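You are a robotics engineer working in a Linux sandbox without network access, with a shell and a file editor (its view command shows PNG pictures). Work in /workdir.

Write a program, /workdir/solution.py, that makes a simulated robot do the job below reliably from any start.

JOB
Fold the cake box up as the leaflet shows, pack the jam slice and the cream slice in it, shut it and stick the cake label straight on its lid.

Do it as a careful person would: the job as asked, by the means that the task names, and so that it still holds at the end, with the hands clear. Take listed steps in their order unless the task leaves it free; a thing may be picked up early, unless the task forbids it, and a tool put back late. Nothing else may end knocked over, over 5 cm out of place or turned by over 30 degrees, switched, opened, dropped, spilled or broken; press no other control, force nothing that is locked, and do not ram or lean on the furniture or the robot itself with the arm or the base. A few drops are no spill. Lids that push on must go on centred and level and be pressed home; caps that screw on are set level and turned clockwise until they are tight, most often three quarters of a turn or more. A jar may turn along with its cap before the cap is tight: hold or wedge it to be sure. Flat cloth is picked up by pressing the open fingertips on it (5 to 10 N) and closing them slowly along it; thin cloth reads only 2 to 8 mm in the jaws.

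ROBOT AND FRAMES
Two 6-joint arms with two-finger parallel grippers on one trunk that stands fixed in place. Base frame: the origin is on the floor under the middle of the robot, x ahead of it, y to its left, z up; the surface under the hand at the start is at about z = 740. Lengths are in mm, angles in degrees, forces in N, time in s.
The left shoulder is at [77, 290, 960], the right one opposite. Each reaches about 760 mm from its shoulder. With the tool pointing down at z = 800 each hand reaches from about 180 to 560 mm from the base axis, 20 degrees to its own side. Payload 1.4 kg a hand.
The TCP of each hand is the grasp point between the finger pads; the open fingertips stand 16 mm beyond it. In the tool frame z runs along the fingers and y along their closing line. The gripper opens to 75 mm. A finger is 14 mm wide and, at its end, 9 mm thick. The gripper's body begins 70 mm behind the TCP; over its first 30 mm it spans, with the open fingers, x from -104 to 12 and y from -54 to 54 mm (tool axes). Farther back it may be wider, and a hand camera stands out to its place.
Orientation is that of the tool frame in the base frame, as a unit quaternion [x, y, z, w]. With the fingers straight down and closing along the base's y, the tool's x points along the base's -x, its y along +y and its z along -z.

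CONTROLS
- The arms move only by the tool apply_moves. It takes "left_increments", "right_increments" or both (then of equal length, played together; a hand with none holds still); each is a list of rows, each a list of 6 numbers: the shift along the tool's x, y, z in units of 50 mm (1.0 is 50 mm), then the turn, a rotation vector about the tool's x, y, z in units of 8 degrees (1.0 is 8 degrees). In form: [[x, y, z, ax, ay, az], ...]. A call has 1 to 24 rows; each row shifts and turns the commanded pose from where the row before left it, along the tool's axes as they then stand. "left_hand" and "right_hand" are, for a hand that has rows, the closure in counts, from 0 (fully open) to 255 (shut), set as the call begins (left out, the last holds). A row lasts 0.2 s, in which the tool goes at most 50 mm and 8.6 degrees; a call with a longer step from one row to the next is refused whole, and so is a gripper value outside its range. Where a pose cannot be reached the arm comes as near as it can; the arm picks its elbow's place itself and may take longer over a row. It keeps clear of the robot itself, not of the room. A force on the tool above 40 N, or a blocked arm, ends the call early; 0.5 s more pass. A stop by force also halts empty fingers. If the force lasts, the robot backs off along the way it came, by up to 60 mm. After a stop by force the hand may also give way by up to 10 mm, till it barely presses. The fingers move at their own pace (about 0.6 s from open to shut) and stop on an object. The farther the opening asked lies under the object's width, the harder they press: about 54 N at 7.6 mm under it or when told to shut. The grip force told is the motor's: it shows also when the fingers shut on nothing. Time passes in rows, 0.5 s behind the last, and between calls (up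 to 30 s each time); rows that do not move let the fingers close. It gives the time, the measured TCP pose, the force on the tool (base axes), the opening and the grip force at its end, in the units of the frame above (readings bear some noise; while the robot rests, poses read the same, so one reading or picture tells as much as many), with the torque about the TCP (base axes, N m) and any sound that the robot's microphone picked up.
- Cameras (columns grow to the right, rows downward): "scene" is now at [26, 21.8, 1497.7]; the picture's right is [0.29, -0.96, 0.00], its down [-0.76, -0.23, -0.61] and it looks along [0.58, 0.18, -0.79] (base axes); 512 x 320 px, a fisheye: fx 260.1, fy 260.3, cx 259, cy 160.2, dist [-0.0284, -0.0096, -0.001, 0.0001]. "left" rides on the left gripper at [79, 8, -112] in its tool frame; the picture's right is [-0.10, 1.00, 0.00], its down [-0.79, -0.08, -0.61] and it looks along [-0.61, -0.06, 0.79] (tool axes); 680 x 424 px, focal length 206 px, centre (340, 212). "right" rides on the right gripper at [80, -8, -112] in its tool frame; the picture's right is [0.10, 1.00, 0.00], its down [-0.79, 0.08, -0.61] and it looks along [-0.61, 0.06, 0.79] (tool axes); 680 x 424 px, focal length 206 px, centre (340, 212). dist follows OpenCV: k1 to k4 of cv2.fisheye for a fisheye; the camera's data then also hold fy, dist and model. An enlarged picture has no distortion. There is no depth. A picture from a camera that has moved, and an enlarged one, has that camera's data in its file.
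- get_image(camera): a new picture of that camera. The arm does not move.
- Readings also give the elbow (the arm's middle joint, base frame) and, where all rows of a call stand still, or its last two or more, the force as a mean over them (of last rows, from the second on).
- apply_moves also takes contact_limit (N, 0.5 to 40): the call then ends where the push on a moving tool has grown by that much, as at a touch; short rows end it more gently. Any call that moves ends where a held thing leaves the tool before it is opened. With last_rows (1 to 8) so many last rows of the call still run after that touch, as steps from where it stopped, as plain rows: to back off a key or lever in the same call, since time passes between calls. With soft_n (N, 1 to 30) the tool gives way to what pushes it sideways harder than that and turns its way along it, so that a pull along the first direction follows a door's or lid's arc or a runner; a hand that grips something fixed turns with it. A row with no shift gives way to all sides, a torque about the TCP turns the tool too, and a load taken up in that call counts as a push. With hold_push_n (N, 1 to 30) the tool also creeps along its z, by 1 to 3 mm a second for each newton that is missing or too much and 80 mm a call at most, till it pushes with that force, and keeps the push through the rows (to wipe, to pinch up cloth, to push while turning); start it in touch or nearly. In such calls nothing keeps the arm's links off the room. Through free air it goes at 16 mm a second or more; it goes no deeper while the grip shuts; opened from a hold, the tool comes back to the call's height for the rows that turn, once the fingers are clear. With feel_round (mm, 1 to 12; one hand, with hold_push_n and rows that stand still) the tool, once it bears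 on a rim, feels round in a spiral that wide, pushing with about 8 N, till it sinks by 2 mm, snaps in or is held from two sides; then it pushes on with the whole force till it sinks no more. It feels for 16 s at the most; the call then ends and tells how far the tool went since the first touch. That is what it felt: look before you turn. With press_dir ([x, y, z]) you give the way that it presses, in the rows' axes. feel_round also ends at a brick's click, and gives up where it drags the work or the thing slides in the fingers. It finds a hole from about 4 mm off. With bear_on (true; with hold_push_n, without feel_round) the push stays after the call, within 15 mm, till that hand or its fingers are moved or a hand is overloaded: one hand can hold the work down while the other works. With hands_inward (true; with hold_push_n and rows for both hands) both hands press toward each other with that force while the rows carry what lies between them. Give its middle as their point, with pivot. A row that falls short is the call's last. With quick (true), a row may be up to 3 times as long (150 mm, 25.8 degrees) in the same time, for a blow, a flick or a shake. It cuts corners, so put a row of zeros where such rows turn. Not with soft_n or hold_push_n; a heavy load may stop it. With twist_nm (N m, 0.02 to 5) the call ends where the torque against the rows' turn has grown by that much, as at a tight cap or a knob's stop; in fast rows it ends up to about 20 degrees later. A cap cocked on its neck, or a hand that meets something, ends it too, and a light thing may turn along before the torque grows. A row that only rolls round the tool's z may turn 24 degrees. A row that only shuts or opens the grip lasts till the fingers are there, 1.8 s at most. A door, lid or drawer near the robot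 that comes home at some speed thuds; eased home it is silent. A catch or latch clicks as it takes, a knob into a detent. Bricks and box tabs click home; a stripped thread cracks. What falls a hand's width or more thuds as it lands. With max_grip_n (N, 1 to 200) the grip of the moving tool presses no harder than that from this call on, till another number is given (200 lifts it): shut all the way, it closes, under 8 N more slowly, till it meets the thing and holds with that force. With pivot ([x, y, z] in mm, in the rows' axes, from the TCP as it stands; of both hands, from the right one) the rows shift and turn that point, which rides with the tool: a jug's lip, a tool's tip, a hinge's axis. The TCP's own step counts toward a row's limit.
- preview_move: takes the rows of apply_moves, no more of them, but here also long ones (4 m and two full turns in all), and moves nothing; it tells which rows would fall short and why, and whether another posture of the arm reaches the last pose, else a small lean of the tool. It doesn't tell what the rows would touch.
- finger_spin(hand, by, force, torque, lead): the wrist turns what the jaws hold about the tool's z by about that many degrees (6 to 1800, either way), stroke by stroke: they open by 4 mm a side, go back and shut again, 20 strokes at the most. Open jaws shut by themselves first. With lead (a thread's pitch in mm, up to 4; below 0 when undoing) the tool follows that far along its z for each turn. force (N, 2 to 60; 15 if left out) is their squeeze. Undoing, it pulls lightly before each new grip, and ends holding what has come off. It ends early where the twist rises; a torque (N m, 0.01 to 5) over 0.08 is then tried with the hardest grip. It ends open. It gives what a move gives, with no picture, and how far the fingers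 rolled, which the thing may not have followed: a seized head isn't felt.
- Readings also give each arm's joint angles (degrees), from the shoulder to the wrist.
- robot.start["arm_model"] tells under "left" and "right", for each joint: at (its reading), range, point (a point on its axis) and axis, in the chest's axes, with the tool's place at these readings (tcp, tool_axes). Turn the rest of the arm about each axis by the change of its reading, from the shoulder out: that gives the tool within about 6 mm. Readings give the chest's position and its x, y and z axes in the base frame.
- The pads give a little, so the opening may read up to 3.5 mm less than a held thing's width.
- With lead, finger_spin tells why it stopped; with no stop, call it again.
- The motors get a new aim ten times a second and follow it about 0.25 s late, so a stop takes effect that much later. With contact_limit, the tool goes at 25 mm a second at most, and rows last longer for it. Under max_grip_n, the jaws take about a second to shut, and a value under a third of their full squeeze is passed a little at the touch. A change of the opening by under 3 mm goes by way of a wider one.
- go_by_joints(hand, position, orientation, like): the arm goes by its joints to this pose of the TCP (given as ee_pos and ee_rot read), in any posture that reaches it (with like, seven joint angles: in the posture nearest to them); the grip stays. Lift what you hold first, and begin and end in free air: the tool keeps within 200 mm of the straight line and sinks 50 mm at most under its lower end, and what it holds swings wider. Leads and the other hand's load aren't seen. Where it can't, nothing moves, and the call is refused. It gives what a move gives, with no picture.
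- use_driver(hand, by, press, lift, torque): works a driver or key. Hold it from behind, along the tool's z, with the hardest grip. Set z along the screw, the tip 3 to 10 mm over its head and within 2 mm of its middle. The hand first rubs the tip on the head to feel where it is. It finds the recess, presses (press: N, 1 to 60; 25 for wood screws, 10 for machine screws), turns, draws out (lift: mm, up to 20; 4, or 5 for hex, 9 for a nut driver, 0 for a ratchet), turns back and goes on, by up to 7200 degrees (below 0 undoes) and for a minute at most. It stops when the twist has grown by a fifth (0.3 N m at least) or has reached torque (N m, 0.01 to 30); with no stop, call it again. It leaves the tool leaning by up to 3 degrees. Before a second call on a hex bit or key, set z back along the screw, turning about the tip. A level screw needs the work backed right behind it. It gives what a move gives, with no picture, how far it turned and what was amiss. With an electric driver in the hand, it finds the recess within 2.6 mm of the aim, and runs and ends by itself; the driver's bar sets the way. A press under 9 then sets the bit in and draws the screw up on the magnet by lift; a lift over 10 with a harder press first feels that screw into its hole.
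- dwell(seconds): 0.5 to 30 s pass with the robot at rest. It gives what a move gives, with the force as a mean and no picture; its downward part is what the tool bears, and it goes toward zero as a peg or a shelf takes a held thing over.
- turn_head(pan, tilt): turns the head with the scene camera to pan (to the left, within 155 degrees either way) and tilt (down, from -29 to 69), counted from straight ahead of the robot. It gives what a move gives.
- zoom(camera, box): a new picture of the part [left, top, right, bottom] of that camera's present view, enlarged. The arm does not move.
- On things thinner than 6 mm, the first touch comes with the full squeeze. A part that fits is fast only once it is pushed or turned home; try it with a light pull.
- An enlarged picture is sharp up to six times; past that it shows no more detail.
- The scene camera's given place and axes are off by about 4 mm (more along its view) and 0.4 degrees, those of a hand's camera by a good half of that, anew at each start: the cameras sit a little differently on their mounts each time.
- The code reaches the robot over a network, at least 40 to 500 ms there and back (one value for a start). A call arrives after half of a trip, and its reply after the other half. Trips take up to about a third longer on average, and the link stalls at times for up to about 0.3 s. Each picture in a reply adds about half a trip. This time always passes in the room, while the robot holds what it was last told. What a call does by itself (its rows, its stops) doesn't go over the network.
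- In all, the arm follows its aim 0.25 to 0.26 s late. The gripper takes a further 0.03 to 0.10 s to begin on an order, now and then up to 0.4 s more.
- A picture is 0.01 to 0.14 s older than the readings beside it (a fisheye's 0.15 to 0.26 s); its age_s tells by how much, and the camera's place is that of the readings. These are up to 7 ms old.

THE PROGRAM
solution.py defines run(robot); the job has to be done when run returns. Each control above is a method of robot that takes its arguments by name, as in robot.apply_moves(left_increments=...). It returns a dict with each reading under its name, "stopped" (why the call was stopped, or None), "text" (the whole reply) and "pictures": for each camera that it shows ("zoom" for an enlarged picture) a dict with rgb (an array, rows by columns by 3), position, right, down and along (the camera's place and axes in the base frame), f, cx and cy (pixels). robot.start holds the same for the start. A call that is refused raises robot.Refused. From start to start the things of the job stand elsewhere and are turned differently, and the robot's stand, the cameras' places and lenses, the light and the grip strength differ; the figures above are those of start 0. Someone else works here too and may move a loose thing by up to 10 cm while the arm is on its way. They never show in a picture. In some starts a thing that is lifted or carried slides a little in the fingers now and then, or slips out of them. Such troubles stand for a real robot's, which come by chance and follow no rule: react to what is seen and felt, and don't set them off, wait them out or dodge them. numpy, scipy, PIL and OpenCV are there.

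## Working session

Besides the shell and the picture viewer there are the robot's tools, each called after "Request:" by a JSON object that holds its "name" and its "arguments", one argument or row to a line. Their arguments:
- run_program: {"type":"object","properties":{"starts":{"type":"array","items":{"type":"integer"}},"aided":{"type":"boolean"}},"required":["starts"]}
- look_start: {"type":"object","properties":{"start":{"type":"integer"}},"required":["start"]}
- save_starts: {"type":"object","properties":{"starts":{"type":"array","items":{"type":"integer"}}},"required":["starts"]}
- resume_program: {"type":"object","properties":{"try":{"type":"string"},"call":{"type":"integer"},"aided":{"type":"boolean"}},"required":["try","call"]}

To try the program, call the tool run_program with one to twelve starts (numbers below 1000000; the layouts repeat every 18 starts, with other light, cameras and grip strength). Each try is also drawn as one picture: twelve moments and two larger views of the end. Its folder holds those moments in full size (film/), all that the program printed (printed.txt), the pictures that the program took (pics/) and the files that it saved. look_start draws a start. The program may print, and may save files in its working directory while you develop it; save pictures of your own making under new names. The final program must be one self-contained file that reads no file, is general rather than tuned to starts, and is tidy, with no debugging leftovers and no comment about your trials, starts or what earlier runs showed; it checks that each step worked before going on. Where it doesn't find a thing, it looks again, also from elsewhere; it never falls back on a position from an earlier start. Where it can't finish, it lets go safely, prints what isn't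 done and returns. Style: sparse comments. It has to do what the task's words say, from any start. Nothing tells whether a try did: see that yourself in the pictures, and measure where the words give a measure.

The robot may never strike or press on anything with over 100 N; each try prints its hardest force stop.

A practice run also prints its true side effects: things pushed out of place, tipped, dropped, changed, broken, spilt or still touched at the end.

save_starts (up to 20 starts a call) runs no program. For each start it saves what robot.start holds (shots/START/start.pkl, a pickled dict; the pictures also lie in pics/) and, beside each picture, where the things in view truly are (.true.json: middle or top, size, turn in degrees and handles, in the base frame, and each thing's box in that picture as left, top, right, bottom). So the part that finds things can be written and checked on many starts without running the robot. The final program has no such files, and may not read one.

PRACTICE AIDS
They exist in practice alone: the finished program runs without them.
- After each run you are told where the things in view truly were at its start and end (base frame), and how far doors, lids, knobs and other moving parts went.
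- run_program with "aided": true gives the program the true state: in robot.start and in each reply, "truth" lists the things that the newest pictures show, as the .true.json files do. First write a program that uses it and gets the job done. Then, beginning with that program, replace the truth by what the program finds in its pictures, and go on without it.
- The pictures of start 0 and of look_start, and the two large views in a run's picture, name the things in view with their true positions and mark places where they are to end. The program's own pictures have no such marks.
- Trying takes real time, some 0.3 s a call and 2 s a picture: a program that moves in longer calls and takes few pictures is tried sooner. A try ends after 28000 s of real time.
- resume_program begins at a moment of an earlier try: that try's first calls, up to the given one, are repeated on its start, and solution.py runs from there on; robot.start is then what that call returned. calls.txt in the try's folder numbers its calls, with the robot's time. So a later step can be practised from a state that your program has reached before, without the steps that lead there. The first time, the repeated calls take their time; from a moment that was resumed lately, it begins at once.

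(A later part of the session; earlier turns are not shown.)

```bash
cd /workdir && sed -n 760,1150p solution.py
```

```text
    b.O, b.B = O, rot(Z, yaw)
    b.table = find_table(c, b.O, b.B)


# ---- keeping track of things

HAND_BALLS = vec((0, 0, 0, 22), (0, 0, -30, 45), (0, 0, -70, 62), (-50, 0, -100, 68), (0, 0, -120, 70),
    (70, 0, -112, 42), (-44, 0, -166, 72), (-100, 0, -166, 55))


def arm_cover(b, c):
    """Where the arms may hide things in the picture."""
    img = np.zeros(c['rgb'].shape[:2], np.uint8)
    for h in HANDS:
        p, R, _, at = fk(h, b.joints(h))
        balls = [(p + R @ ball[:3], ball[3]) for ball in HAND_BALLS] + [(P, 70) for j in (2, 3, 4)
            for P in np.linspace(at[j], at[j + 1], 8)]
        for P, r in balls:
            cv2.circle(img, np.clip(project(c, P), -9000.0, 9000.0).astype(int).tolist(),
                int(r * c['f'] / max((P - c['position']) @ c['along'], 50)), 1, -1)
    return img > 0


def slope(img):
    return np.stack([cv2.Sobel(img, -1, 1, 0), cv2.Sobel(img, -1, 0, 1)], -1) / 8


def depths(R, t, eye, rays):
    """Where each ray from eye meets the nearest panel, in lengths of that ray."""
    e = np.einsum('ki,kij->kj', eye - t, R)[:, None]
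    d = rays @ R
    at = -e[..., 2] / (d[..., 2] + 1e-12)
    return np.where(panel_at(e + d * at[..., None]) == np.arange(len(R))[:, None], at, np.inf).min(0)


class Sight:
    """An enlarged picture of the box, on which its edges can be laid."""

    def __init__(self, b, focus):
        self.focus = focus
        self.c = b.scene(focus)
        T = tones(cv2.GaussianBlur(self.c['rgb'], (0, 0), 0.8))
        red = T[..., 1] - b.pink
        self.pink = np.clip((red + 0.27) / 0.18, 0, 1)
        card = (self.pink > 0.7) & (red < 0.25)
        self.card = card & (T[..., 0] > np.median(T[..., 0][card] if card.any() else 0) - 0.9)
        self.near = cv2.dilate(self.pink, np.ones((3, 3)))
        self.arms = arm_cover(b, self.c)
        self.hidden = cv2.dilate((self.arms & (self.pink < 0.5)).astype(np.float32), np.ones((5, 5)))
        self.rim = slope(cv2.GaussianBlur(self.pink, (0, 0), 1)) / 0.3
        gx, gy = np.moveaxis(np.stack([slope(T[..., 0]), slope(T[..., 1]) * 1.5]), -1, 0)
        self.lines = cv2.GaussianBlur(np.stack([gx * gx, 2 * gx * gy, gy * gy], -1).sum(0), (0, 0), 1.2)

    def edges(self, O, B, A, which=slice(None)):
        """The edge points in sight: their numbers, places, pixels and normals, and on which side the box ends."""
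        c = self.c
        R, t = (vec(*x) for x in zip(*fold(A).values()))
        eye = (c['position'] - O) @ B
        i = np.arange(len(EDGE_AT))[which]
        k = EDGE_PANEL[i]
        t = t + R[:, :, 2] * np.sign(((eye - t) * R[:, :, 2]).sum(1))[:, None] * 0.75
        P = np.einsum('nij,nj->ni', R[k], EDGE_AT[i]) + t[k]
        along = np.einsum('nij,nj->ni', R[k], np.cross(Z, EDGE_OUT[i]))
        uv = project(c, O + P @ B.T)
        d = project(c, O + (P + along) @ B.T) - uv
        size = np.hypot(*d.T)
        n = np.c_[d[:, 1], -d[:, 0]] / size[:, None]
        beside = n @ vec(c['right'], c['down']) @ B * 1.6 * norm(eye) / c['f']
        here, behind, ahead = depths(R, t, eye, np.vstack([P, P - beside, P + beside]) - eye).reshape(3, -1)
        ok = (here > 0.997) & (size > 0.4 * np.median(size)) & in_view(c, O + P @ B.T,
            3) & (sample(self.hidden, uv[None])[0] < 0.5)
        return i[ok], P[ok], uv[ok], n[ok], (np.isfinite(ahead) * 1.0 - np.isfinite(behind))[ok]

    def strength(self, uv, n, side, offsets):
        """How much of an edge there is at these offsets along the normals."""
        if not len(uv):
            return np.zeros((0, len(offsets)))
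        at = uv[:, None] + n[:, None] * offsets[:, None]
        rim = (sample(self.rim, at) * n[:, None]).sum(-1) * side[:, None]
        line = np.sqrt(
            np.maximum((sample(self.lines, at) * np.c_[n[:, 0] ** 2, n[:, 0] * n[:, 1], n[:, 1] ** 2][:, None]).sum(-1),
            0))
        return np.where(side[:, None] != 0, np.clip(rim, 0, 1.2),
            0.8 * line / (line + 0.025) * sample(self.near, at)) * (1 - sample(self.hidden, at))

    def support(self, uv, n, side, reach):
        offsets = np.arange(-reach, reach + 0.1)
        return (self.strength(uv, n, side, offsets) * np.exp(-0.5 * (offsets / reach) ** 2)).max(1, initial=0) - 0.3

    def scan(self, O, B, A, hinge, mean, spread):
        """The best angle for one hinge; edges that the rest of the box explains count for little."""
        taken = np.zeros_like(self.pink)
        for p in self.edges(O, B, A, ~RIDES[hinge])[2].astype(int).tolist():
            cv2.circle(taken, p, 3, 1, -1)

        def worth(a):
            uv, n, side = self.edges(O, B, {**A, hinge: a}, RIDES[hinge])[2:]
            u, v = uv.astype(int).T
            return np.minimum(self.support(uv, n, side, 3),
                1 - 0.85 * taken[v, u]).sum() - 0.7 * ((a - mean) / spread) ** 2
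        return max(np.clip(mean + np.arange(-2.5 * spread, 2.5 * spread + 1, 3), -120, 172), key=worth)

    def refine(self, O, B, A, prior, reaches):
        mean, spread = vec(*[prior[n] for n in HINGES]).T
        stiff = np.r_[0.01, 0.01, 0.01, 2 / spread ** 2]
        for reach in reaches:
            i, P, uv, n, side = self.edges(O, B, A)
            offsets = np.arange(-reach - 1, reach + 1.1, 0.5)
            E = self.strength(uv, n, side, offsets)
            E *= np.pad((E[:, 1:-1] >= E[:, 2:]) & (E[:, 1:-1] > E[:, :-2]),
                ((0, 0), (1, 1))) * np.exp(-0.5 * (offsets / reach) ** 2)
            r = offsets[E.argmax(1)]
            weight = np.maximum(E.max(1, initial=0) - 0.15, 0) * np.where(side != 0, 1, 0.6)
            F = fold(A)
            moves = [X + 0 * P, Y + 0 * P, np.cross(Z, P) * np.radians(1)]
            for hinge in HINGES:
                parent, at, out, _ = PANELS[hinge]
                R, t = F[parent]
                moves.append(np.cross(R @ vec(out[1], -out[0], 0), P - R @ vec(*at, 0) - t) * np.radians(1) * RIDES[
                    hinge][i, None])
            J = ((project(self.c, O + (P + vec(*moves)) @ B.T) - uv) * n).sum(-1).T
            angles = vec(*[A[hinge] for hinge in HINGES])
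            x = np.zeros(len(stiff))
            for scale in (1, 0.5, 0.3, 0.3):
                w = weight / (1 + ((r - J @ x) / (reach * scale)) ** 2)
                x = np.linalg.solve(J.T @ (J * w[:, None]) + np.diag(stiff),
                    J.T @ (w * r) - stiff * np.r_[0, 0, 0, angles - mean])
            O = O + B @ vec(*x[:2], 0)
            B = B @ rot(Z, x[2])
            A = dict(zip(HINGES, angles + x[3:]))
        return O, B, A

    def fit(self, O, B, prior):
        """The share of the box's outline that fits, and its place, axes and hinge angles."""
        O, B, A = self.refine(O, B, {n: prior[n][0] for n in HINGES}, prior, (12, 8, 5))
        for _ in range(2):
            for hinge in sorted(HINGES, key=lambda n: -prior[n][1]):
                if prior[hinge][1] >= 6:
                    A[hinge] = self.scan(O, B, A, hinge, *prior[hinge])
            O, B, A = self.refine(O, B, A, prior, (4, 3, 2))
        uv, n, side = self.edges(O, B, A)[2:]
        return (self.support(uv, n, side, 2)[side != 0] > 0).sum() / ((side != 0).sum() + 5), O, B, A


def look(b, *away):
    """Measures the box; gives a function from its frame to the robot's, and its axes u and v."""

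    def fit_at(O, B):
        sight = Sight(b, O + B @ vec(0, 55, 20))
        return *sight.fit(O, B, b.prior), sight
    b.aside(*away)
    if not b.seen:
        best = fit_at(b.O, b.B)
        for turn, enough in ((0, 0.5 if b.exits else 0.78), (90, 0.6), (-90, 0.6), (180, 0.6)):
            if best[0] < enough and (not (turn and b.exits)):
                _, O, yaw = find_box(b.scene(), b.O, 170, {n: p[0] for n, p in b.prior.items()},
                    heading(b.B) + turn + np.arange(-48, 49, 6.0))
                best = max(best, fit_at(O, rot(Z, yaw)), key=lambda f: f[0])
        if best[0] < 0.45:
            raise Upset('the box is not clear to see')
        _, b.O, b.B, b.A, b.sight = best
        b.seen = True
    O, B = b.O, b.B
    return lambda *p: O + B @ vec(*p), *B.T[:2]


def confirm(b, *away, **least):
    """Checks that these hinges have been folded far enough."""
    look(b, *away)
    for hinge, angle in least.items():
        if b.A[hinge] < angle:
            raise Upset(f'hinge {hinge} stands at {b.A[hinge]:.0f} degrees')
        b.prior[hinge] = (b.A[hinge], min(b.prior[hinge][1], 6))


def moved(b):
    """Whether there is card where there was none at the last look."""
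    now = Sight(b, b.sight.focus)
    before = cv2.dilate(np.maximum(b.sight.pink, b.sight.hidden), np.ones((11, 11))) > 0.3
    stray = cv2.morphologyEx((now.card & ~now.arms & ~before).astype(np.uint8), cv2.MORPH_OPEN, np.ones((5, 5))).sum()
    return stray > 450


def unmoved(b):
    if moved(b):
        raise Upset('the box has been moved')


def views_of(b, name):
    """Pictures to look for a thing in, with where to look and how far round."""
    h, near, reach = ('right', vec(440, -390, TABLE + 75), 190) if name == LABEL else ('left',
        vec(440, 230, TABLE + 27), 260)
    b.stow(h)
    if name in b.things:
        yield (b.scene(b.things[name][0], 50), b.things[name][0], 90)
    yield (b.scene(), near, reach)
    for y in (near[1], near[1] / 2):
        b.go(h, (vec(340, y, 980), DOWN), hold=1)
        c = b.hand_view(h)[0]
        b.stow(h)
        yield (c, near, reach)


def locate(b, name):
    for c, near, reach in views_of(b, name):
        score, P, yaw = found = find(c, name, near, reach)
        if reach > 90:
            score, P, yaw = max(find(b.scene(P, 50), name, P, 20), found, key=lambda f: f[0] - 0.2 * (f is found))
        if score > 0.6:
            b.things[name] = (P, yaw)
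            return P, yaw
    raise Upset(f'the {name} is not to be seen')


def close_look(b, h, name):
    """Where the hand's camera sees the thing under the fingers, unless it has been moved."""
    P, yaw = b.things[name]
    score, Q, turn = find(b.hand_view(h)[0], name, P, 25, yaw, close=name in SLICES)
    turn = (turn - yaw + 90) % 180 - 90
    if score < 0.58 or norm(Q - P) > 20 or abs(turn) > 10:
        raise Upset(f'the {name} has been moved')
    return Q


# ---- creasing the blank


def release(b, h):
    """Lets go of what the hand holds or pins down, by the way noted for it."""
    before, gap, after = b.exits.pop(h)
    if before:
        b.go(h, *before)
        b.grip(h, gap)
    b.go(h, 25, *after)


def pin(b, h, P, R, N, side, up=80):
    """Holds the card down at P with the force N."""
    spot = (0, 8 * side, 16)
    b.go(h, tip(P + Z * 70, R, spot), 35, tip(P + Z * 6, R, spot), gap=0)
    b.settle(h)
    unmoved(b)
    b.exits[h] = ((), 0, [tip(P, R, spot, -Z * 3), tip(P + Z * 8, R, spot), 45, tip(P + Z * up, R, spot)])
    b.go(h, 15, tip(P, R, spot, -Z * 4), tip(P, R, spot, -Z * N))


def against(b, h, *way, share=0.6, turn=8.5):
    """One hand works while the other, which pins the card, pushes back."""
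    p, R, F, spot = b.aim[OTHER[h]]
    b.path(**{h: way, OTHER[h]: [(p, R, Z * F[2] - w[2] * (share, share, 0), spot) for w in way if not np.isscalar(w)]},
        turn=turn)


def arc(hinge, out, camera, spot=-8):
    """Way points round a hinge: angle, radius, height, the tool's lean, and forces inward, down and onward."""
    R = frame(-Z, camera)
    spot = (0, spot * np.sign(R[:, 1] @ out), 16)

    def point(a, r, up=0, lean=-3, inward=0, down=0, onward=0):
        d = out * cosd(a) + Z * sind(a)
        return tip(hinge + d * r + Z * up, rot(cross(Z, out), lean) @ R, spot, -d * inward - Z * down
            + (Z * cosd(a) - out * sind(a)) * onward)
    return point


def lift(b, h, f, L, *then, push=7):
    """Raises a flat panel of length L by pushing on its edge."""
    b.go(h, f(0, L + 8, 65), 35, f(0, L + 8, 5), gap=0)
    b.settle(h, 2)
    edge = f(0, L, 0, -3, push + 1, 4)
    against(b, h, 8, f(0, L + 8, 0, -3, 0, 5), f(0, L, 0, -3, 3, 5), edge, edge, 5, f(6, L, 0, -3, push),
        f(12, L, 0, -1, push), 8, f(20, L, 0, 7, push), f(30, L, 0, 18, push), *[f(*p) for p in then], turn=6)


def side_flap(b, h, v):
    """Creases the inner wall on this hand's side; it then stands upright and serves as a handle."""
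    W, U, V = look(b, *HANDS)
    k = np.sign(V[0])
    U, V = U * k, V * k
    s = SIDE[h]
    g = OTHER[h]
    end = 'r' if s * k > 0 else 'l'
    R = frame(-Z, -V)
    L = 55.3
    b.move(**{h: tip(W(k * s * 215, k * v, 110), R), g: tip(W(k * s * 20, k * v, 110), rot(V, -s * 30) @ R)})
    pin(b, g, W(k * s * 98, k * v, 1.5), rot(V, -s * 48) @ R, 11, s)
    b.expect(**{end + 'wt': (70, 30), end + 'iw': (4, 8)})
    shut_jaws, wide, half = (arc(W(k * s * 138, k * v, 0), s * U, -V, spot) for spot in (-8, 29, 24))
    a = 41
    lift(b, h, shut_jaws, L, (a, L, 0, 30, 4.5))
    for _ in range(3):
        short = TABLE + 34 - b.at(h)[2]
        if short < 1.2:
            break
        a += 1.6 * short
        against(b, h, 8, shut_jaws(a, L, 0, 34, 4))
    against(b, h, 15, shut_jaws(27, L + 13, 0, 18))
    # the inner finger keeps the outer wall down, so that the right crease takes the bend
    b.go(h, 25, wide(0, L + 10, 22, 6), wide(0, L + 10, 5, 2.5), gap=58)
    b.settle(h)
    meet = ((0, L + 8, 0, 2.2, 0, 4), (0, L, 0, 2.2, 2, 4), (0, L, 0, 2.2, 6, 3), (0, L, 0, 2.2, 6, 3))
    rise = ((18, L, 0, 20, 4.5), (24, 54, 0, 32, 3.5), (30, 52, 0, 44, 2.5), (37, 46, 0, 53, 1.5))
    against(b, h, 8, *[wide(*p) for p in meet], 5, wide(6, L, 0, 4, 6), wide(12, L, 0, 11, 5), 8,
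        *[wide(*p) for p in rise], turn=6)
    b.go(h, 8, half(42, 32, 0, 55, 1.5, 0, 1), half(44, 18, 0, 55, 2, 0, 2), gap=48)
    over = ((62, 19, 0, 55, -1, 0, 2.5), (85, 22, 0, 55, -1.5, 0, 2.5), (104, 25, 0, 55, -1.5, 0, 3),
        (120, 26, 0, 55, -1.5, 0, 3), (129, 26, 0, 57, -1, 0, 3))
    b.go(h, 8, *[half(*p) for p in over])
    b.go(h, 15, shut_jaws(132, 36, 0, 56, 0, 0, 3), gap=0)
    b.go(h, 8, shut_jaws(144, 31, 0, 48, 0, 0, 4), shut_jaws(155, 26, 0, 42, 0, 0, 6))
    b.go(h, 15, *[shut_jaws(*p) for p in ((140, 28, 0, 42), (110, 32, 0, 38), (70, 45, 0, 30))], 30,
        shut_jaws(65, 90, 0, 20))
    release(b, g)
    confirm(b, *HANDS, **{end + 'wt': 48})


def lid_wing(b, h):
    W, U, V = look(b, *HANDS)
    s = SIDE[h]
    g = OTHER[h]
    hinge = h[0] + 'lw'
    R = rot(V, -s * 35) @ rot(U, 12) @ frame(-Z, -V)
    f = arc(W(s * 77.3, 148, 0), s * U, -V)
    r = 34
    b.move(**{h: f(0, 52, 70), g: tip(W(-s * 5, 123, 80), R)})
    pin(b, g, W(s * 4, 123, 1.5), R, 12, s)
    b.expect(**{hinge: (90, 35)})
    rise = ((45, 44, 0, 26, 5, 0, 0.5), (58, 44, 0, 35, 4, 0, 1), (70, 42, 0, 35, 3, 0, 1.5), (85, 38, 0, 35, 2, 0, 2),
        (100, r, 0, 33, 1, 0, 2))
    lift(b, h, f, 44.1, *rise, push=6)
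    b.go(h, 8, f(120, r, 0, 30, 0, 0, 2), f(145, r, 0, 33, 0, 0, 3), f(163, r, 2, 33, 0, 4))
    force = 4
    for _ in range(3):
        high = b.at(h)[2] - TABLE - 5.6
        if high < 1:
            break
        force += 1.5 + 0.3 * high
        b.go(h, 8, f(167, r, 2, 33, 0, force), hold=1)
    b.go(h, 15, f(130, r, 0, 30), f(85, r + 3, 0, 20), 30, f(75, 75, 0, 10))
    release(b, g)
    confirm(b, *HANDS, **{hinge: 74})


def start_front(b):
    """Raises the front wall a little; it is creased hard once the back wall is done."""
    W, U, V = look(b, *HANDS)
    f = arc(W(-22, -46, 0), -V, -U)
    R = rot(U, -35) @ frame(-Z, -U)
    b.move(left=tip(W(-22, 40, 100), R), right=f(0, 60, 90))
    pin(b, 'left', W(-22, 22, 1.5), R, 16, 1)
    b.expect(fw=(40, 18), lfe=(-10, 10), rfe=(-10, 10))
    lift(b, 'right', f, 52, (45, 52, 0, 28, 6, 0, 1), (58, 52, 0, 40, 4, 0, 2), (70, 48, 0, 42, 3, 0, 3),
        (78, 45, 0, 42, 1, 0, 4))
    b.go('right', 15, f(50, 50, 0, 42), f(30, 64, 0, 35), 30, f(50, 100, 0, 10))
    release(b, 'left')
    confirm(b, *HANDS, fw=22)


def tuck_flap(b):
    W, U, V = look(b, *HANDS)
    f = arc(W(-22, 187.6, 0), V, -U)
    R = frame(-Z, -U)
    b.move(left=f(0, 55, 65), right=tip(W(-22, -10, 85), rot(U, 20) @ R))
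    pin(b, 'right', W(-22, 138, 1.5), rot(U, 35) @ R, 16, -1)
    b.expect(tf=(50, 22))
    rise = ((45, 46, 0, 26, 6, 0, 1), (58, 46, 0, 35, 4, 0, 2), (70, 44, 0, 35, 3, 0, 3), (85, 40, 0, 35, 2, 0, 4),
        (100, 36, 0, 33, 1, 0, 5), (112, 35, 0, 30, 0, 0, 6))
    lift(b, 'left', f, 46.4, *rise)
    b.go('left', 12, f(80, 38, 0, 25), f(45, 44, 0, 25), 25, f(40, 80, 5, 25))
    release(b, 'right')
    confirm(b, *HANDS, tf=28)


def back_wall(b):
    """Leads the lid by its tuck flap so that the back wall creases hard and the lid stays bent back."""
    W, U, V = look(b, *HANDS)
    h = 'left'
    R = frame(-Z, -U)
    start = np.cumsum([b.A[n] for n in ('bw', 'l', 'tf')])
    e = slant(V)

    def f(wall, lid, flap, push=0, onward=0, r=22):
        P = W(-22, 46, 0.7) + 52 * e(wall) + 89.6 * e(lid) + r * e(flap)
        return tip(P, rot(U, flap - 90) @ rot(V, -15) @ R, F=-push * e(lid) + onward * e(lid + 90))

    def lead(*way):
        against(b, h, 18, *[f(*p) for p in way], share=0.5, turn=7)
    b.move(left=f(*start, r=85), right=tip(W(-22, -10, 105), rot(U, 20) @ R))
    pin(b, 'right', W(-26, -16, 1.5), rot(U, 33) @ R, 18, -1)
    b.go(h, f(*start, r=62), gap=24)
    b.settle(h)
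```

```bash
cd /workdir && sed -n 1150,1520p solution.py
```

```text
    b.settle(h)
    b.go(h, 15, f(*start))
    b.grip(h, 0, 35)
    b.expect(bw=(72, 20), l=(-58, 15), tf=(46, 8), lbe=(-22, 12), rbe=(-22, 12))
    if start[0] < 30:
        lead((15, 22, 60, -2, 1), (35, 47, 72, -2, 1), (58, 70, 88, -2, 1), (78, 88, 96, -1, 1))
        lead((65, 65, 82, -1, 0), (45, 35, 55, 0, -1), (35, 12, 36, 2, -1))
        lead((48, 2, 36, 5))
    lead((65, 0, 45, 6), (90, 8, 55, 7, -1), (112, 22, 66, 8, -1))
    lead((135, 40, 74, 9, -1), (155, 50, 78, 11, -1))
    lead(*[(165, 56, 76, 14, 0)] * 3)
    lead((155, 50, 80, 7), (135, 40, 84, 4), (112, 22, 92, 2), (95, 0, 100, 2))
    lead((92, 20, 100), (90, 45, 100, 0, 1))
    b.grip(h, 30)
    b.go(h, f(90, 40, 95, r=65))
    release(b, 'right')
    confirm(b, *HANDS, bw=60)


def front_wall(b):
    W, U, V = look(b, *HANDS)
    a = max(b.A['fw'], 25)
    h = 'right'
    f = arc(W(-32, -46, 0), -V, -U)
    R = rot(U, -9) @ frame(-Z, -U)
    over = [tip(W(-62, v, z), rot(V, -12) @ R) for v, z in ((120, 170), (40, 165))]
    b.path(left=[*over, tip(W(-32, 14, 105), R)], right=[f(a - 12, 75, 10, 48)])
    pin(b, 'left', W(-32, 24, 1.5), R, 16, 1, 105)
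    b.exits['left'][2].extend(over[::-1])
    b.expect(fw=(85, 15), lfe=(-32, 8), rfe=(-32, 8))
    b.go(h, 15, f(a - 12, 52, 0, 48), 8, f(a, 44, 0, 48, 0, 0, 1), f(max(a, 65), 41, 0, 48, 0, 0, 3),
        f(95, 40, 0, 48, 0, 0, 5), f(120, 40, 0, 48, 0, 0, 6))
    b.go(h, 8, f(145, 40, 0, 46, 0, 0, 7), f(170, 40, 6, 44, 0, 8), f(170, 40, 6, 44, 0, 14), hold=2)
    b.go(h, 15, f(160, 40, 6, 44, 0, 5), f(130, 40, 0, 46), f(85, 42, 0, 46), 30, f(75, 80, 0, 40))
    release(b, 'left')
    confirm(b, *HANDS, fw=76)


# ---- moving the blank about


def handle_at(b, end):
    """Where along the box open jaws come down round the upright inner wall."""
    top = b.A[end + 'wt']
    return np.clip(137.9 + 4.7 * cosd(top) + 38 * cosd(top + b.A[end + 'iw']), 130, 165)


def track(b, start, goal, A):
    """Places and axes of the box on its way, kept between the robot and the leaflet."""
    P = np.vstack(corners(A))
    way = []
    for t in np.linspace(0, 1, 9):
        O = start[0] + (goal[0] - start[0]) * t
        B = rot(Z, start[1] + (goal[1] - start[1]) * t)
        x = P @ B[0]
        if 0 < t < 1:
            O[0] = max(min(O[0], b.table['foot'] - x.max()), 180 - x.min())
        way.append((O, B))
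    return way


def slide_box(b, h, s, goal):
    """Slides the box to a place and turn, by the inner wall at its right (s = 1) or left end."""
    look(b, *HANDS)
    way = track(b, (b.O, goal[1] + turned(heading(b.B) - goal[1])), goal, b.A)
    u = handle_at(b, 'r' if s > 0 else 'l')

    def f(O, B, up=0, u=141):
        toward = np.sign((shoulder(h) - O - B[:, 0] * s * 141) @ B[:, 0])
        for lean in range(0, 22, 3):
            Q = B @ rot(Y, toward * lean) @ rot(X, 18 * (b.A['bw'] > 30))
            w = tip(O + B @ vec(s * u, 0, 2) + Q @ Z * (26 + up), Q @ frame(-Z, -s * SIDE[h] * Y))
            if slack(h, *w[:2]) > 8:
                break
        return w
    b.go(h, f(*way[0], 50, u), f(*way[0], 32, u), gap=45)
    b.settle(h)
    unmoved(b)
    b.go(h, 15, f(*way[0], 0, u))
    b.grip(h, 0, 20)
    b.O, b.B = way[-1]
    b.go(h, 35, *[f(*w) for w in way[1:]], turn=7, hold=1)
    b.grip(h, 45)
    b.go(h, f(*way[-1], 55))
    look(b, *HANDS)
    if norm(b.O - goal[0]) > 28 or abs(turned(heading(b.B) - goal[1])) > 12:
        raise Upset('the box did not follow the hand')


def feeder_points(b):
    P, yaw = b.things[LABEL]
    return P + vec(*[(u, v, 0) for u in np.linspace(-60, 60, 5) for v in np.linspace(-35, 108, 5)]) @ rot(Z, yaw).T


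def first_hand(b):
    """The hand with more room at its side flap."""
    O, B = b.O, b.B
    feeder = (feeder_points(b) - O) @ B
    if B[0, 1] < 0 or ((feeder[:, 0] < 335) & (abs(feeder[:, 1] - 15) < 130)).any():
        return 'left'
    room = {h: slack(h, *tip(O + B @ vec(s * 175, -18, 30), B @ rot(Y, s * 52) @ frame(-Z, -Y))[:2])
        for h, s in SIDE.items()}
    return 'right' if room['left'] < min(3, room['right']) else 'left'


def stages(b):
    """Where the blank lies for the flaps, for the walls and for the rest."""
    feeder = feeder_points(b)
    edge = b.table['edge']

    def place(x, y, yaw, near, far, right, depth):
        x = min(x, b.table['foot'] - depth)
        close = feeder[(feeder[:, 0] > x - near) & (feeder[:, 0] < x + far), 1]
        return vec(x, max([y, *close + right]), TABLE), yaw
    return [place(max(315, edge + 14), -10, -90, 110, 140, 325, 238),
        place(max(355, edge + 70), -70, 0, 130, 90, 260, 160), place(max(360, edge + 70), -10, -90, 130, 240, 280, 180)]


def free_room(b, stops, hands):
    """The table's points in steps of 5 mm, and how far each is from where the blank and the left hand will be."""

    def block(u0, u1, v0, v1):
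        return vec((u0, v0, 0), (u1, v0, 0), (u1, v1, 0), (u0, v1, 0))
    k = np.sign(b.B[0, 1])
    flaps = ((b.O, b.B * (k, k, 1)), (stops[-3][0], rot(Z, -90)))
    taken = [stops[-2][0] + block(-60, 60, 187, 285)]
    taken += [O + block(-290, 0, -50, 100) @ B.T for h, (O, B) in zip(hands, flaps) if h == 'left']
    for start, goal in zip([(b.O, heading(b.B))] + stops, stops):
        taken += [O + P @ B.T for O, B in track(b, start, goal, {}) for P in corners({})]
    free = np.ones((200, 200), np.uint8)
    for P in taken:
        cv2.fillConvexPoly(free, np.round((P[:, :2] + (0, 300)) / 5).astype(np.int32), 0)
    return (*np.meshgrid(np.arange(0, 1000.0, 5), np.arange(-300, 700.0, 5)),
        cv2.distanceTransform(free, cv2.DIST_L2, 5) * 5)


# ---- the slices


def slice_grip(turn, lean):
    return rot(Z, turn) @ rot(Y, -lean) @ DOWN


def in_reach(P, R):
    P = vec(*P[:2], TABLE + 7)
    return all(slack('left', *tip(P + Z * z, R)[:2]) > 6 for z in (0, 55)) and (not on_deck(*tip(P, R)[:2]))


def grasps(P, yaw, leans, skews=(0,)):
    """The turns and leans with which the left hand can take a slice, the best first."""
    turns = [t for skew in skews for t in sorted(turned(yaw + skew + k) for k in (0, 180)) if abs(t + 25) < 120]
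    return [(turn, lean) for lean in leans for turn in turns if in_reach(P, slice_grip(turn, lean))]


def check_grip(b, name):
    if not 32 < b.gap('left') < 50:
        del b.exits['left']
        raise Upset(f'the {name} is not in the fingers')


def take_slice(b, name, choices):
    if not choices:
        raise Upset(f'the {name} is out of reach')
    h = 'left'
    R = slice_grip(*choices[0])
    P = vec(*b.things[name][0][:2], TABLE + 7)
    b.go(h, tip(P + Z * 90, R), tip(P + Z * 45, R), gap=68)
    b.settle(h)
    P = close_look(b, h, name) - Z * 20
    b.go(h, 15, tip(P, R))
    b.grip(h, 0, 8)
    b.exits[h] = ((25, tip(P + Z * 90, R), tip(P + Z * 8, R), tip(P, R)), 68, [tip(P + Z * 90, R)])
    b.go(h, 35, tip(P + Z * 55, R))
    check_grip(b, name)
    return choices[0]


def make_room(b, name, x, y, room, least=55):
    """Sets the slice down elsewhere if it is in the blank's way, or lies badly for packing."""
    P, yaw = locate(b, name)
    other = b.things[SLICES[name == SLICES[0]]][0]
    if room.flat[np.hypot(x - P[0], y - P[1]).argmin()] > least and grasps(P, yaw, (20,)):
        return
    barred = (x < max(b.table['edge'] + 55, 310)) | (x > 540) | (y < 100) | (y > min(b.table['wall'] - 100, 470)) | (
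        np.hypot(x - other[0], y - other[1]) < 105)
    k = (np.minimum(room, 75) - 0.05 * np.hypot(x - 400, y - 330) - 1000.0 * barred).argmax()
    Q = vec(x.flat[k], y.flat[k], TABLE + 7)
    turn, lean = take_slice(b, name, grasps(P, yaw, (0, 15, 25, 35, 45)) + grasps(P, yaw, (15, 25, 35, 45),
        (15, -15, 30, -30, 40, -40)))
    turn = max((0, -25, 25, -50, -75, -100), key=lambda t: in_reach(Q, slice_grip(t, lean)))
    R = slice_grip(turn, lean)
    b.go('left', 35, tip(Q + Z * 55, R))
    check_grip(b, name)
    b.exits['left'] = ((35, tip(Q + Z * 8, R), tip(Q, R), tip(Q, R)), 68, [48, tip(Q + Z * 90, R)])
    release(b, 'left')
    b.things[name] = (Q + Z * 20, turn)
    if norm((locate(b, name)[0] - Q)[:2]) > 35:
        raise Upset(f'the {name} is not where it was put')


def bring_over(b, h, way):
    """Carries what the hand holds over the box; again if the box is moved meanwhile."""
    start = b.aim[h]
    for _ in range(3):
        W, U, V = look(b)
        b.go(h, 35, *way(W, V))
        if not moved(b):
            return W
        b.go(h, 35, *way(W, V)[::-1], start)
    raise Upset('the box does not stay in place')


def in_box(b, name):
    at = (locate(b, name)[0] - b.O) @ b.B
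    return abs(at[0]) < 68 and abs(at[1]) < 28


def pack(b, name, u):
    h = 'left'
    b.stow(h)
    look(b, 'right')
    if in_box(b, name):
        return
    lean = take_slice(b, name, grasps(*b.things[name], (20, 28, 12), (0, 10, -10, 25, -25)))[1]
    p, R = b.aim[h][:2]
    b.go(h, 35, (p + Z * 30, R))

    def way(W, V):
        return [tip(W(*P), slice_grip(heading(b.B) + 90, lean)) for P in ((-190, -8, 95), (u, 2, 88), (u, 2, 66))]
    Q = bring_over(b, h, way)(u, 2, 8.5)
    R = slice_grip(heading(b.B) + 90, lean)
    check_grip(b, name)
    b.settle(h, 2)
    b.go(h, 15, tip(Q + Z * 6, R))
    b.settle(h)
    b.exits[h] = ((8, tip(Q, R), tip(Q, R)), 50, [tip(Q + Z * 90, R)])
    release(b, h)
    b.things[name] = (Q + Z * 20, heading(b.B) + 90)
    if not in_box(b, name):
        raise Upset(f'the {name} is not in the box')


# ---- setting up the tray


def hold_front(b, h, u, lean=39, down=9, angle=88, x=None):
    """Takes the front wall and presses the box down by it; with x, draws the box there first."""
    if h in b.exits:
        return
    W, U, V = look(b, *HANDS)
    start = min(b.A['fw'], 90)
    s = SIDE[h]

    def f(a, back=0, down=0):
        R = rot(U, 90 - a) @ rot(V, s * lean) @ frame(-Z, s * U)
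        return tip(b.O + b.B @ vec(s * u, -46 - 28 * cosd(a), 28 * sind(a)) - R[:, 2] * back + Z * back * 0.3, R,
            F=-Z * down)
    b.go(h, f(start, 65), f(start, 32), gap=30)
    b.settle(h)
    unmoved(b)
    b.go(h, 15, f(start))
    b.grip(h, 0, 30)
    if x:
        b.O = vec(x, *b.O[1:])
        start = angle
        b.go(h, 20, f(start))
        b.settle(h, 2)
    b.exits[h] = ([f(87)], 24, [f(86, 35), f(86, 70)])
    b.expect(fw=(87, 2.5))
    b.go(h, 10, f(start, 0, 4), f(angle, 0, down), turn=4)


def finger_depth(R, n, height):
    """How far the shut fingers stand out from their tip's middle along n, up to this height above it."""
    P = vec(*[(x, y * (8 + 0.3 * d), -d) for d in range(0, 50, 3) for x in (7.5, -7.5 - 0.84 * d)
        for y in (1, -1)]) @ R.T
    return (P[P[:, 2] < height] @ n).max()


def ear(b, h, wall):
    """Sweeps the ear of the front ('f') or back ('b') wall round into the box."""
    hold_front(b, OTHER[h], 47 if h == 'right' else 44)
    W, U, V = look(b, h)
    s = SIDE[h]
    t = 1 if wall == 'b' else -1
    hinge = h[0] + wall + 'e'
    a = min(b.A[hinge], -10)
    upright = b.A[wall + 'w']
    Q = rot(U, t * (upright - 90))

    def f(a, roll, near, out, z, r, force=0, up=0):
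        d, n = (Q @ (s * U * cosd(x) - t * V * sind(x)) for x in (a, a + 90))
        R = expm(cross(Z, s * U * out - V * near)) @ frame(-Z, s * U * sind(roll) - V * cosd(roll))
        P = W(s * 83.3, t * 46, 0.7) + d * r + Q @ Z * z - n * (0.8 + finger_depth(R, n, 43 - z)) - R[:, 2] * up
        return tip(P, R, F=n * force + Z * (20 < a < 130 and force > 0))
    if wall == 'f':
        first = (a - 18, 55, 5, 7, 24, 28)
        half = ((a + 5, 55, 7, 10, 24, 28, 0.5), (0, 55, 14, 20, 24, 28, 1), (30, 50, 18, 21, 24, 28, 1.5),
            (60, 35, 20, 14, 24, 28, 1.5), (90, 15, 19, 5, 24, 28, 1.7))
        rest = ((120, 12, 15, 3, 25, 28, 1.7), (148, 14, 8, 2, 27, 28, 2), (175, 16, 3, 1, 27, 28, 2.5))
        off = ((150, 14, 8, 2, 27, 28), (115, 12, 15, 3, 25, 28), (80, 15, 19, 5, 24, 28), (62, 20, 19, 7, 26, 28))
    else:
        z = 20 if upright > 82 else 13
        first = (a - 13, 112, -10, 33, 25, 35)
        half = ((a + 5, 104, -8, 30, 25, 33, 0.5), (10, 80, 0, 22, 26, 30, 1), (40, 45, 15, 16, 26, 30, 1.7),
            (68, 10, 27, 14, 25, 32, 2.2), (95, -15, 33, 14, 24, 33, 2.5))
        rest = ((122, -22, 36, 10, z + 2, 33, 2.7), (148, -15, 38, 4, z, 33, 2.7), (174, 0, 38, 0, z, 32, 2.7))
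        off = ((150, -15, 38, 4, z, 33), (115, -22, 36, 10, z + 2, 33), (80, -5, 30, 14, 24, 33),
            (62, 10, 27, 14, 26, 32))
    b.go(h, f(*first, up=70), f(*first, up=32), gap=0)
    b.settle(h)
    b.go(h, 15, f(*first))
    b.expect(**{hinge: (88, 35)})
    if wall == 'b' and h == 'right':
        b.expect(bw=(62, 10), lbe=(-10, 8))
    b.go(h, 12, *[f(*p) for p in half])
    b.go(h, 10, *[f(*p) for p in rest], hold=1)
    b.go(h, 15, *[f(*p) for p in off])
    b.go(h, 25, f(*off[-1], up=60))
    confirm(b, h, **{hinge: 68})


def hold_back(b, h):
    """Stands the back wall upright by the ear at the end that is still flat."""
    W, U, V = look(b, h)
    s = SIDE[h]
    start, bent = b.A['bw'], b.A[h[0] + 'be']

    def along(a):
        return s * U * cosd(a) - V * sind(a)

    def f(angle, bent=-10, up=0, down=0):
        R = rot(U, max(angle - 90, (angle - 90) * 0.4)) @ rot(cross(Z, along(-10)), 24) @ frame(-Z, along(-10))
        return tip(W(s * 83.3, 46, 0.7) + rot(U, angle - 90) @ (along(bent) * 27 + Z * 24) - R[:, 2] * up, R,
            F=-Z * down)
    b.go(h, f(start, bent, 70), f(start, bent, 35), gap=36)
    b.settle(h)
    b.go(h, 15, f(start, bent))
    b.go(h, f(start + 3), gap=14)
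    b.grip(h, 0, 45)
    b.exits[h] = ([f(85)], 24, [f(85, up=35), f(85, up=70)])
    b.expect(bw=(86, 2.5))
    b.go(h, 6, f(82, down=5), f(97, down=9), turn=4, hold=2)
    b.go(h, 6, f(86, down=4), turn=4, hold=1)


def start_side(b, h):
    """Pulls the outer wall off the table by the inner wall."""
    W, U, V = look(b, h)
    s = SIDE[h]

    def f(a, lean, up=0):
        Q = rot(V, -s * lean)
        return tip(W(s * (85.6 + 53 * cosd(a)), -8, 53 * sind(a)) + Q @ Z * (24 + up), Q @ rot(U, 15) @ frame(-Z, -V))
    R = f(0, -6)[1]
    P = W(s * handle_at(b, h[0]), -8, 24)
    b.go(h, tip(P + Z * 65, R), tip(P + Z * 38, R), gap=42)
    b.settle(h)
    b.go(h, 15, tip(P, R))
    b.grip(h, 0, 25)
    b.go(h, 12, f(0, 0), f(20, 5), f(40, 10), f(58, 12))
    b.go(h, 15, f(40, 12), f(25, 12))
    b.grip(h, 30)
    b.go(h, 25, f(25, 0, 25))


def side_wall(b, h):
    """Raises the outer wall, rolls the inner wall over the ears and pinches its tab into the slot."""
    g = OTHER[h]
    hold_front(b, g, 47 if h == 'right' else 44)
    W, U, V = look(b, h)
```

```bash
cd /workdir && sed -n 1520,1888p solution.py
```

```text
    W, U, V = look(b, h)
    s = SIDE[h]
    start = b.A[h[0] + 'ow']

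    def f(u, z, lean, gap, inward=0, down=0):
        return tip(W(s * u, -4, z), rot(V, s * lean) @ rot(U, 22) @ frame(-Z, -V), (0, -s * gap / 2, 16),
            -s * U * inward - Z * down)

    def outside(a, push):
        return f(86.3 + 52.3 * cosd(a), 52.3 * sind(a) - 11, 0, 75, push, -1)

    def expect(**hinges):
        b.expect(**{h[0] + n: prior for n, prior in hinges.items()})
    if start < 15:
        start_side(b, h)
        b.go(h, 25, f(168, 82, 0, 75))
    b.go(h, 25, f(150, 78, 0, 75), f(147, 62, 0, 75), gap=75)
    b.go(h, 25, f(147, 8, 0, 75))
    expect(ow=(88, 3), wt=(90, 5), iw=(80, 8), fe=(89, 2), be=(89, 2))
    b.go(h, 7, outside(22, 0), outside(22, 4), outside(40, 4), outside(58, 3), outside(75, 2))
    b.go(h, 8, f(92, 42, 0, 75, 1), f(88, 42, 20, 75), f(88, 43, 45, 75))
    b.go(h, f(88, 43, 45, 40), gap=40, hold=1)
    b.go(h, 8, f(88, 40, 0, 40, 0, 1), f(88, 26, 0, 40, 0, 2), f(88, 9, 0, 40, 0, 3), 3.5, f(88, 3, 0, 40, 0, 4),
        f(88, 2, 0, 40, 0, 7), hold=1)
    clicks = b.clicks
    b.exits[h] = ([f(86.5, 3, 0, 6, 0, 1)], 18, [20, f(92, 40, 0, 18), 40, f(92, 90, 0, 18)])
    for gap in (28, 18, 11):
        b.go(h, 4, f(87, 3, 0, gap, 0, 2), gap=gap, hold=2)
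        if gap == 18 and h == 'right':
            release(b, g)
            hold_back(b, g)
    for force in (5, 8, 3, 6):
        if b.clicks > clicks:
            break
        b.go(h, 5, f(87, 13, 0, 11), gap=11)
        b.grip(h, 0, force)
        for down in (4 + force, 8 + force):
            if b.clicks == clicks:
                b.go(h, 4, f(86.5, 3, 0, 6, 0, down), hold=3)
        b.go(h, f(86.5, 3, 0, 6, 0, 1))
    b.exits[h] = ([b.aim[h]], *b.exits[h][1:])
    release(b, h)
    if h == 'right':
        release(b, g)
    if b.clicks > clicks:
        expect(ow=(89.5, 2), wt=(93, 3), iw=(86, 3))
    else:
        expect(ow=(75, 15), iw=(70, 15))
    confirm(b, *[k for k in HANDS if k not in b.exits], **{h[0] + 'ow': 80, h[0] + 'iw': 70})


def wing_in(b, h):
    """Pushes the lid's wing back upright if it has been knocked outward."""
    hinge = h[0] + 'lw'
    b.expect(**{hinge: (90, 12)})
    W, U, V = look(b, h)
    s = SIDE[h]
    e = slant(V)
    wall = b.A['bw']
    lid = wall + b.A['l']

    def f(a, r):
        P = W(s * (78 + r * cosd(a)), 46, 0) + 52 * e(wall) + 52 * e(lid) + e(lid + 90) * r * sind(a)
        return tip(P, rot(V, s * 24) @ rot(U, 12) @ frame(-Z, -V), (0, -8 * s, 16))
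    if b.A[hinge] < 85:
        b.go(h, 25, f(62, 62), f(52, 38), gap=0)
        b.settle(h)
        b.go(h, 8, f(75, 31), f(92, 30), f(108, 30), hold=1)
        b.go(h, 15, f(85, 31), f(60, 40), 30, f(62, 75))
        confirm(b, h, **{hinge: 76})


# ---- the lid and its label


def follow(b, h, bias, across, *way, gap=None):
    """Goes through the way points and makes up, across the given axis, for what the load holds the fingers back."""
    for p, R, F, spot in way:
        for _ in range(4):
            b.go(h, 8, (p + bias, R, F, spot), turn=5, gap=gap)
            miss = p + R @ vec(*spot) - b.at(h)
            miss -= across * (miss @ across)
            bias = np.clip(bias + 0.8 * miss, -25, 25)
            if norm(miss) < 1.6:
                break
    return bias


def backstop(b, h):
    """Sets the shut fingers against the back wall; gives how far behind its place that wall's top then is."""
    U, V = b.B.T[:2]
    s = SIDE[h]
    R = rot(V, s * 58) @ rot(U, -11) @ frame(-Z, -V)
    wall = 46.8 + 42 / np.tan(np.radians(b.A['bw']))

    def f(u, v, z, force=0):
        return tip(b.O + b.B @ vec(s * u, v, z), R, (7.5, 0, 16), -V * force)
    way = [f(150, -10, 95), f(135, 70, 85), f(40, 66, 45), f(-10, 62, 35)]
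    b.go(h, *way, gap=0)
    b.settle(h)
    b.exits[h] = ((), 0, [way[3], 48, *way[2::-1]])
    b.go(h, 6, f(-10, wall + 2, 35), f(-10, wall, 35, 1.5), hold=2)
    return (b.at(h) - b.O) @ V - wall


def tuck_in(b, h):
    """Bends the tuck flap in and leads the lid by it into the box, while the other hand keeps the box from sliding."""
    s = SIDE[h]
    g = OTHER[h]
    hold_front(b, g, 42, 42, 4, 90, max(350, b.table['edge'] + 60))
    W, U, V = look(b, h)
    e = slant(V)
    hinge = W(s * 36, 46, 0.7) + 52 * e(b.A['bw'])
    lid, flap = b.A['bw'] + b.A['l'], b.A['tf']

    def tool(lean):
        return rot(U, lean) @ rot(V, s * 15) @ frame(-Z, s * U)
    far = np.sign(tool(0)[:, 1] @ V)

    def edge(lid, flap, lean, force=0, shift=0):
        return tip(hinge + 89.6 * e(lid) + 46.4 * e(lid + flap) + shift, tool(lean), (7.5, -far * 34, 3),
            -force * e(lid))

    def push(lid, flap, lean, force, gap=44):
        outer = 8 * (lid + flap < 180 + lean)
        P = hinge + 89.6 * e(lid) + (29 + outer) * e(lid + flap) - 0.75 * e(lid + flap + 90)
        return tip(P, tool(lean), (7.5, -far * (gap / 2 + outer), 16), -force * e(lid))

    def press(lid, lean, gap, force, up=0):
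        return tip(hinge + 60 * e(lid) - 0.75 * e(lid + 90) + Z * up, tool(lean), (7.5, far * gap / 2, 16), -Z * force)
    b.go(h, edge(lid, flap, 28, 0, V * 20 + Z * 35), 30, edge(lid, flap, 28, 0, V * 20 - Z * 4), gap=44)
    bias = follow(b, h, np.zeros(3), U, edge(lid, flap, 28, 0, V * 8))
    b.expect(l=(95, 70), tf=(80, 18), llw=(88, 5), rlw=(88, 5))
    bias = follow(b, h, bias, U, edge(lid + 1, flap + 7, 28, 1, -Z * 3), edge((lid + 55) / 2, (flap + 70) / 2, 28, 1.5),
        edge(53, 71, 24, 2.5), push(64, 87, 15, 3), push(73, 99, 6, 3.5), push(80, 104, -2, 3.8))
    bias = follow(b, h, bias, U, push(88, 104, -7, 3.8, 38), gap=38)
    release(b, g)
    hinge = hinge + V * backstop(b, g)
    down = ((100, 107, -8), (112, 109, -3), (125, 111, 10), (137, 111, 22), (147, 111, 30), (156, 109, 30))
    bias = follow(b, h, bias, U, *[push(*p, 4, 38) for p in down])
    for lid, lean, gap, force in ((160, 20, 42, 2), (163, 8, 54, 2), (172, -5, 62, 3), (180, -5, 62, 4)):
        bias = follow(b, h, bias, U, press(lid, lean, gap, force), gap=gap)
    p, *rest = press(180, -5, 62, 7)
    b.go(h, 6, (p + bias, *rest), hold=2)
    b.go(h, 6, press(180, -5, 62, 0), press(180, -5, 62, 0, 12), 30, press(180, -5, 62, 0, 70))
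    release(b, g)
    look(b, *HANDS)
    b.prior.update(l=(b.A['l'], 10), tf=(b.A['tf'], 10))


def press_home(b, h):
    """Presses the lid down and draws it forward, so that the tuck flap bears on the front wall."""
    W, U, V = look(b, *HANDS)
    s = SIDE[h]
    R = rot(U, 25) @ rot(V, s * 15) @ frame(-Z, s * U)
    far = np.sign(R[:, 1] @ V)

    def f(gap, z, force=0):
        return tip(W(s * 25, -7, z), R, (7.5, far * gap / 2, 16), -Z * force)
    b.go(h, f(70, 120), f(70, 85), gap=70)
    b.settle(h)
    b.go(h, 10, f(70, 54), f(70, 53, 8), hold=2)
    b.expect(l=(90, 10), tf=(85, 10), bw=(88, 2.5))
    for gap in (58, 49, 44, 39, 50, 62):
        b.go(h, 6, f(gap, 53, 8 if gap < 60 else 0), gap=gap, max_grip_n=6, hold=3)
    b.go(h, 10, f(62, 70), 35, f(62, 120), max_grip_n=200)


def shut_lid(b):
    look(b, *HANDS)
    h = 'left' if b.O[1] > 15 else 'right'
    if b.A['l'] < -20:
        tuck_in(b, h)
    if b.A['l'] < 65:
        raise Upset('the tuck flap has missed the box')
    press_home(b, h)
    confirm(b, *HANDS, l=82)


def check_label(b, h):
    """A label that is well held shows its strawberry between the fingers, above their tips."""
    c = b.hand_view(h)[0]
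    p, R = b.pose(h)
    y, z = np.meshgrid(np.arange(-14, 15.0), np.arange(-40, 61.0))
    red = cv2.blur(tones(sample(c['rgb'], project(c, p + np.stack(np.broadcast_arrays(-45, y, z), -1) @ R.T)))[..., 1],
        (9, 7))
    if red.max() - np.median(red) < 0.6 or z.flat[red.argmax()] > 10:
        raise Upset('the label is not in the fingers')


def take_label(b, h):
    """Bows the label up between the fingers, so that they keep off its glue."""
    b.stow(h)
    look(b, OTHER[h])
    P, yaw = locate(b, LABEL)
    along = rot(Z, yaw)[:, 1]
    R = frame(-Z, -along)
    P = P - along * 24.5
    b.go(h, tip(P + Z * 60, R), tip(P + Z * 25, R), gap=62)
    b.settle(h, 2)
    P = close_look(b, h, LABEL) - along * 24.5
    b.go(h, tip(P + Z * 12, R), 8, tip(P + Z * 5, R))
    b.settle(h, 2)

    def depth():
        return P[2] - b.at(h)[2]
    for k in range(5):
        if depth() < 3.2:
            b.nudge(h, -Z * min(4 - depth(), 6) - along * 2 * (k > 2), 4)
    # sinking while the jaws close slowly makes the label bow upward
    b.grip(h, 52)
    b.exits[h] = ([tip(P + Z * 4, R)], 58, [tip(P + Z * 60, R)])
    b.nudge(h, -Z * 7, 1, gap=38.5, max_grip_n=6, hold=1)
    for _ in range(3):
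        if depth() < 8.5 or b.gap(h) > 45:
            b.nudge(h, -Z * 2 - along * 1.5, 1.2, hold=1)
    b.grip(h, 38.5, rows=2)
    b.go(h, 8, tip(P + Z * 8, R), hold=1)
    check_label(b, h)
    b.exits[h] = ((25, tip(P + Z * 40, R), 8, tip(P + Z * 2, R)), *b.exits[h][1:])
    b.go(h, 20, tip(P + Z * 40, R), hold=1)
    check_label(b, h)


def on_lid(b, c):
    score, P, yaw = find(c, LABEL, b.O + b.B @ vec(22, 0, 54), 40, heading(b.B), (210, 130, 145))
    return (P, yaw) if score > 0.5 else None


def lay_label(b):
    h = 'right'
    take_label(b, h)
    W = bring_over(b, h, lambda W, V: [tip(W(22, -27, z), frame(-Z, -V)) for z in (115, 80)])
    U, V = b.B.T[:2]
    R = frame(-Z, -V)
    Q = W(22, -27, 54.5)
    b.settle(h, 2)
    b.go(h, 8, tip(Q, R), hold=1)
    b.settle(h)
    del b.exits[h]
    # small steps let the bow out gently, so that the label drops straight
    for gap in (43, 46.5, 50, 58):
        b.grip(h, gap, rows=2)
    for _ in range(3):
        b.go(h, 10, tip(Q + Z * 30, R), hold=1)
        if on_lid(b, b.hand_view(h)[0]):
            return
        # it may cling to a finger: wipe its far end on to the lid
        b.go(h, 10, tip(Q + Z * 2, R), *[tip(Q, rot(U, -lean) @ R, (-7.5, 0, 16)) for lean in (10, 32)], hold=2)
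    raise Upset('the label is not on the lid')


def press_label(b):
    h = 'right'
    look(b, *HANDS)
    found = on_lid(b, b.sight.c)
    if not found:
        raise Upset('the label is not on the lid')
    P, yaw = found
    along = rot(Z, yaw)[:, 1]
    R = frame(-Z, -along)
    b.go(h, tip(P + Z * 50, R), gap=12)
    for v in (0, -24, 24):
        Q = P + along * v
        b.go(h, tip(Q + Z * 12, R), hold=1)
        b.go(h, 8, tip(Q, R), tip(Q, R, F=-Z * 5), hold=2)
        b.go(h, 15, tip(Q + Z * 12, R))
    b.go(h, tip(Q + Z * 70, R))
    confirm(b, *HANDS, l=82)
    found = on_lid(b, b.sight.c)
    if not found:
        raise Upset('the label is not on the lid')
    if abs(found[1] - heading(b.B)) > 10:
        raise Undone('the label sits crooked')


# ---- the job


def back_off(b):
    """Lets go with both hands, the working one first, and moves them aside."""
    for h in sorted(HANDS, key=lambda h: h in b.exits):
        with suppress(Upset, b.robot.Refused):
            p, R = b.pose(h)
            if h in b.exits:
                release(b, h)
            elif p[2] < TABLE + 150:
                b.go(h, (p, R))
                b.grip(h, b.gap(h) + 22)
                b.go(h, 20, (p - R[:, 2] * 40, R), (p - R[:, 2] * 40 + Z * 40, R))
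    for h in HANDS:
        with suppress(Upset, b.robot.Refused):
            b.aside(h)


def attempt(b, step, *args):
    for _ in range(3):
        before = dict(b.prior)
        try:
            return step(b, *args)
        except (Upset, b.robot.Refused) as upset:
            trouble = str(upset)
        # the hinges now stand somewhere between where they were and where they should be
        for hinge, (mean, spread) in b.prior.items():
            b.prior[hinge] = ((2 * mean + before[hinge][0]) / 3, max(spread, abs(mean - before[hinge][0]) / 3.5))
        back_off(b)
    raise Undone(trouble)


def fold_box(b):
    attempt(b, calibrate)
    for name in (LABEL, *SLICES):
        attempt(b, locate, name)
    stops = stages(b)
    first = first_hand(b)
    second = OTHER[first]
    moves = [(first, SIDE[first])]
    if b.B[0, 1] < 0:
        # the lid points at the robot: each hand turns the blank half of the way
        stops.insert(0, (np.maximum(stops[1][0], (380, -np.inf, 0)), 0))
        second = 'left'
        moves = [('left', 1), ('right', 1)]
    room = free_room(b, stops, (first, second))
    for name in sorted(SLICES, key=lambda n: b.things[n][0][0]):
        attempt(b, make_room, name, *room)
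    attempt(b, side_flap, first, -18 if b.O[0] > 345 else 18)
    for move, stop in zip(moves, stops):
        attempt(b, slide_box, *move, stop)
    attempt(b, side_flap, second, 18)
    for h in ('right', 'left'):
        attempt(b, lid_wing, h)
    attempt(b, slide_box, 'right', 1, stops[-2])
    for step in (start_front, tuck_flap, back_wall, front_wall):
        attempt(b, step)
    attempt(b, slide_box, 'right', 1, stops[-1])
    for h in ('right', 'left'):
        attempt(b, ear, h, 'b')
        attempt(b, ear, h, 'f')
        attempt(b, side_wall, h)
    attempt(b, wing_in, 'left')
    back_off(b)


def pack_slices(b):
    for name, u in zip(SLICES, (33, -31)):
        attempt(b, pack, name, u)


def shut_box(b):
    attempt(b, wing_in, 'right')
    attempt(b, shut_lid)


def label_box(b):
    attempt(b, lay_label)
    attempt(b, press_label)


def run(robot):
    b = Bot(robot)
    parts = {'folding the box': fold_box, 'packing the slices': pack_slices, 'shutting the box': shut_box,
        'sticking the label on': label_box}
    try:
        for name in list(parts):
            parts[name](b)
            del parts[name]
    except Exception as trouble:
        print(f"Not done: {', '.join(parts)} ({trouble})")
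    back_off(b)
```

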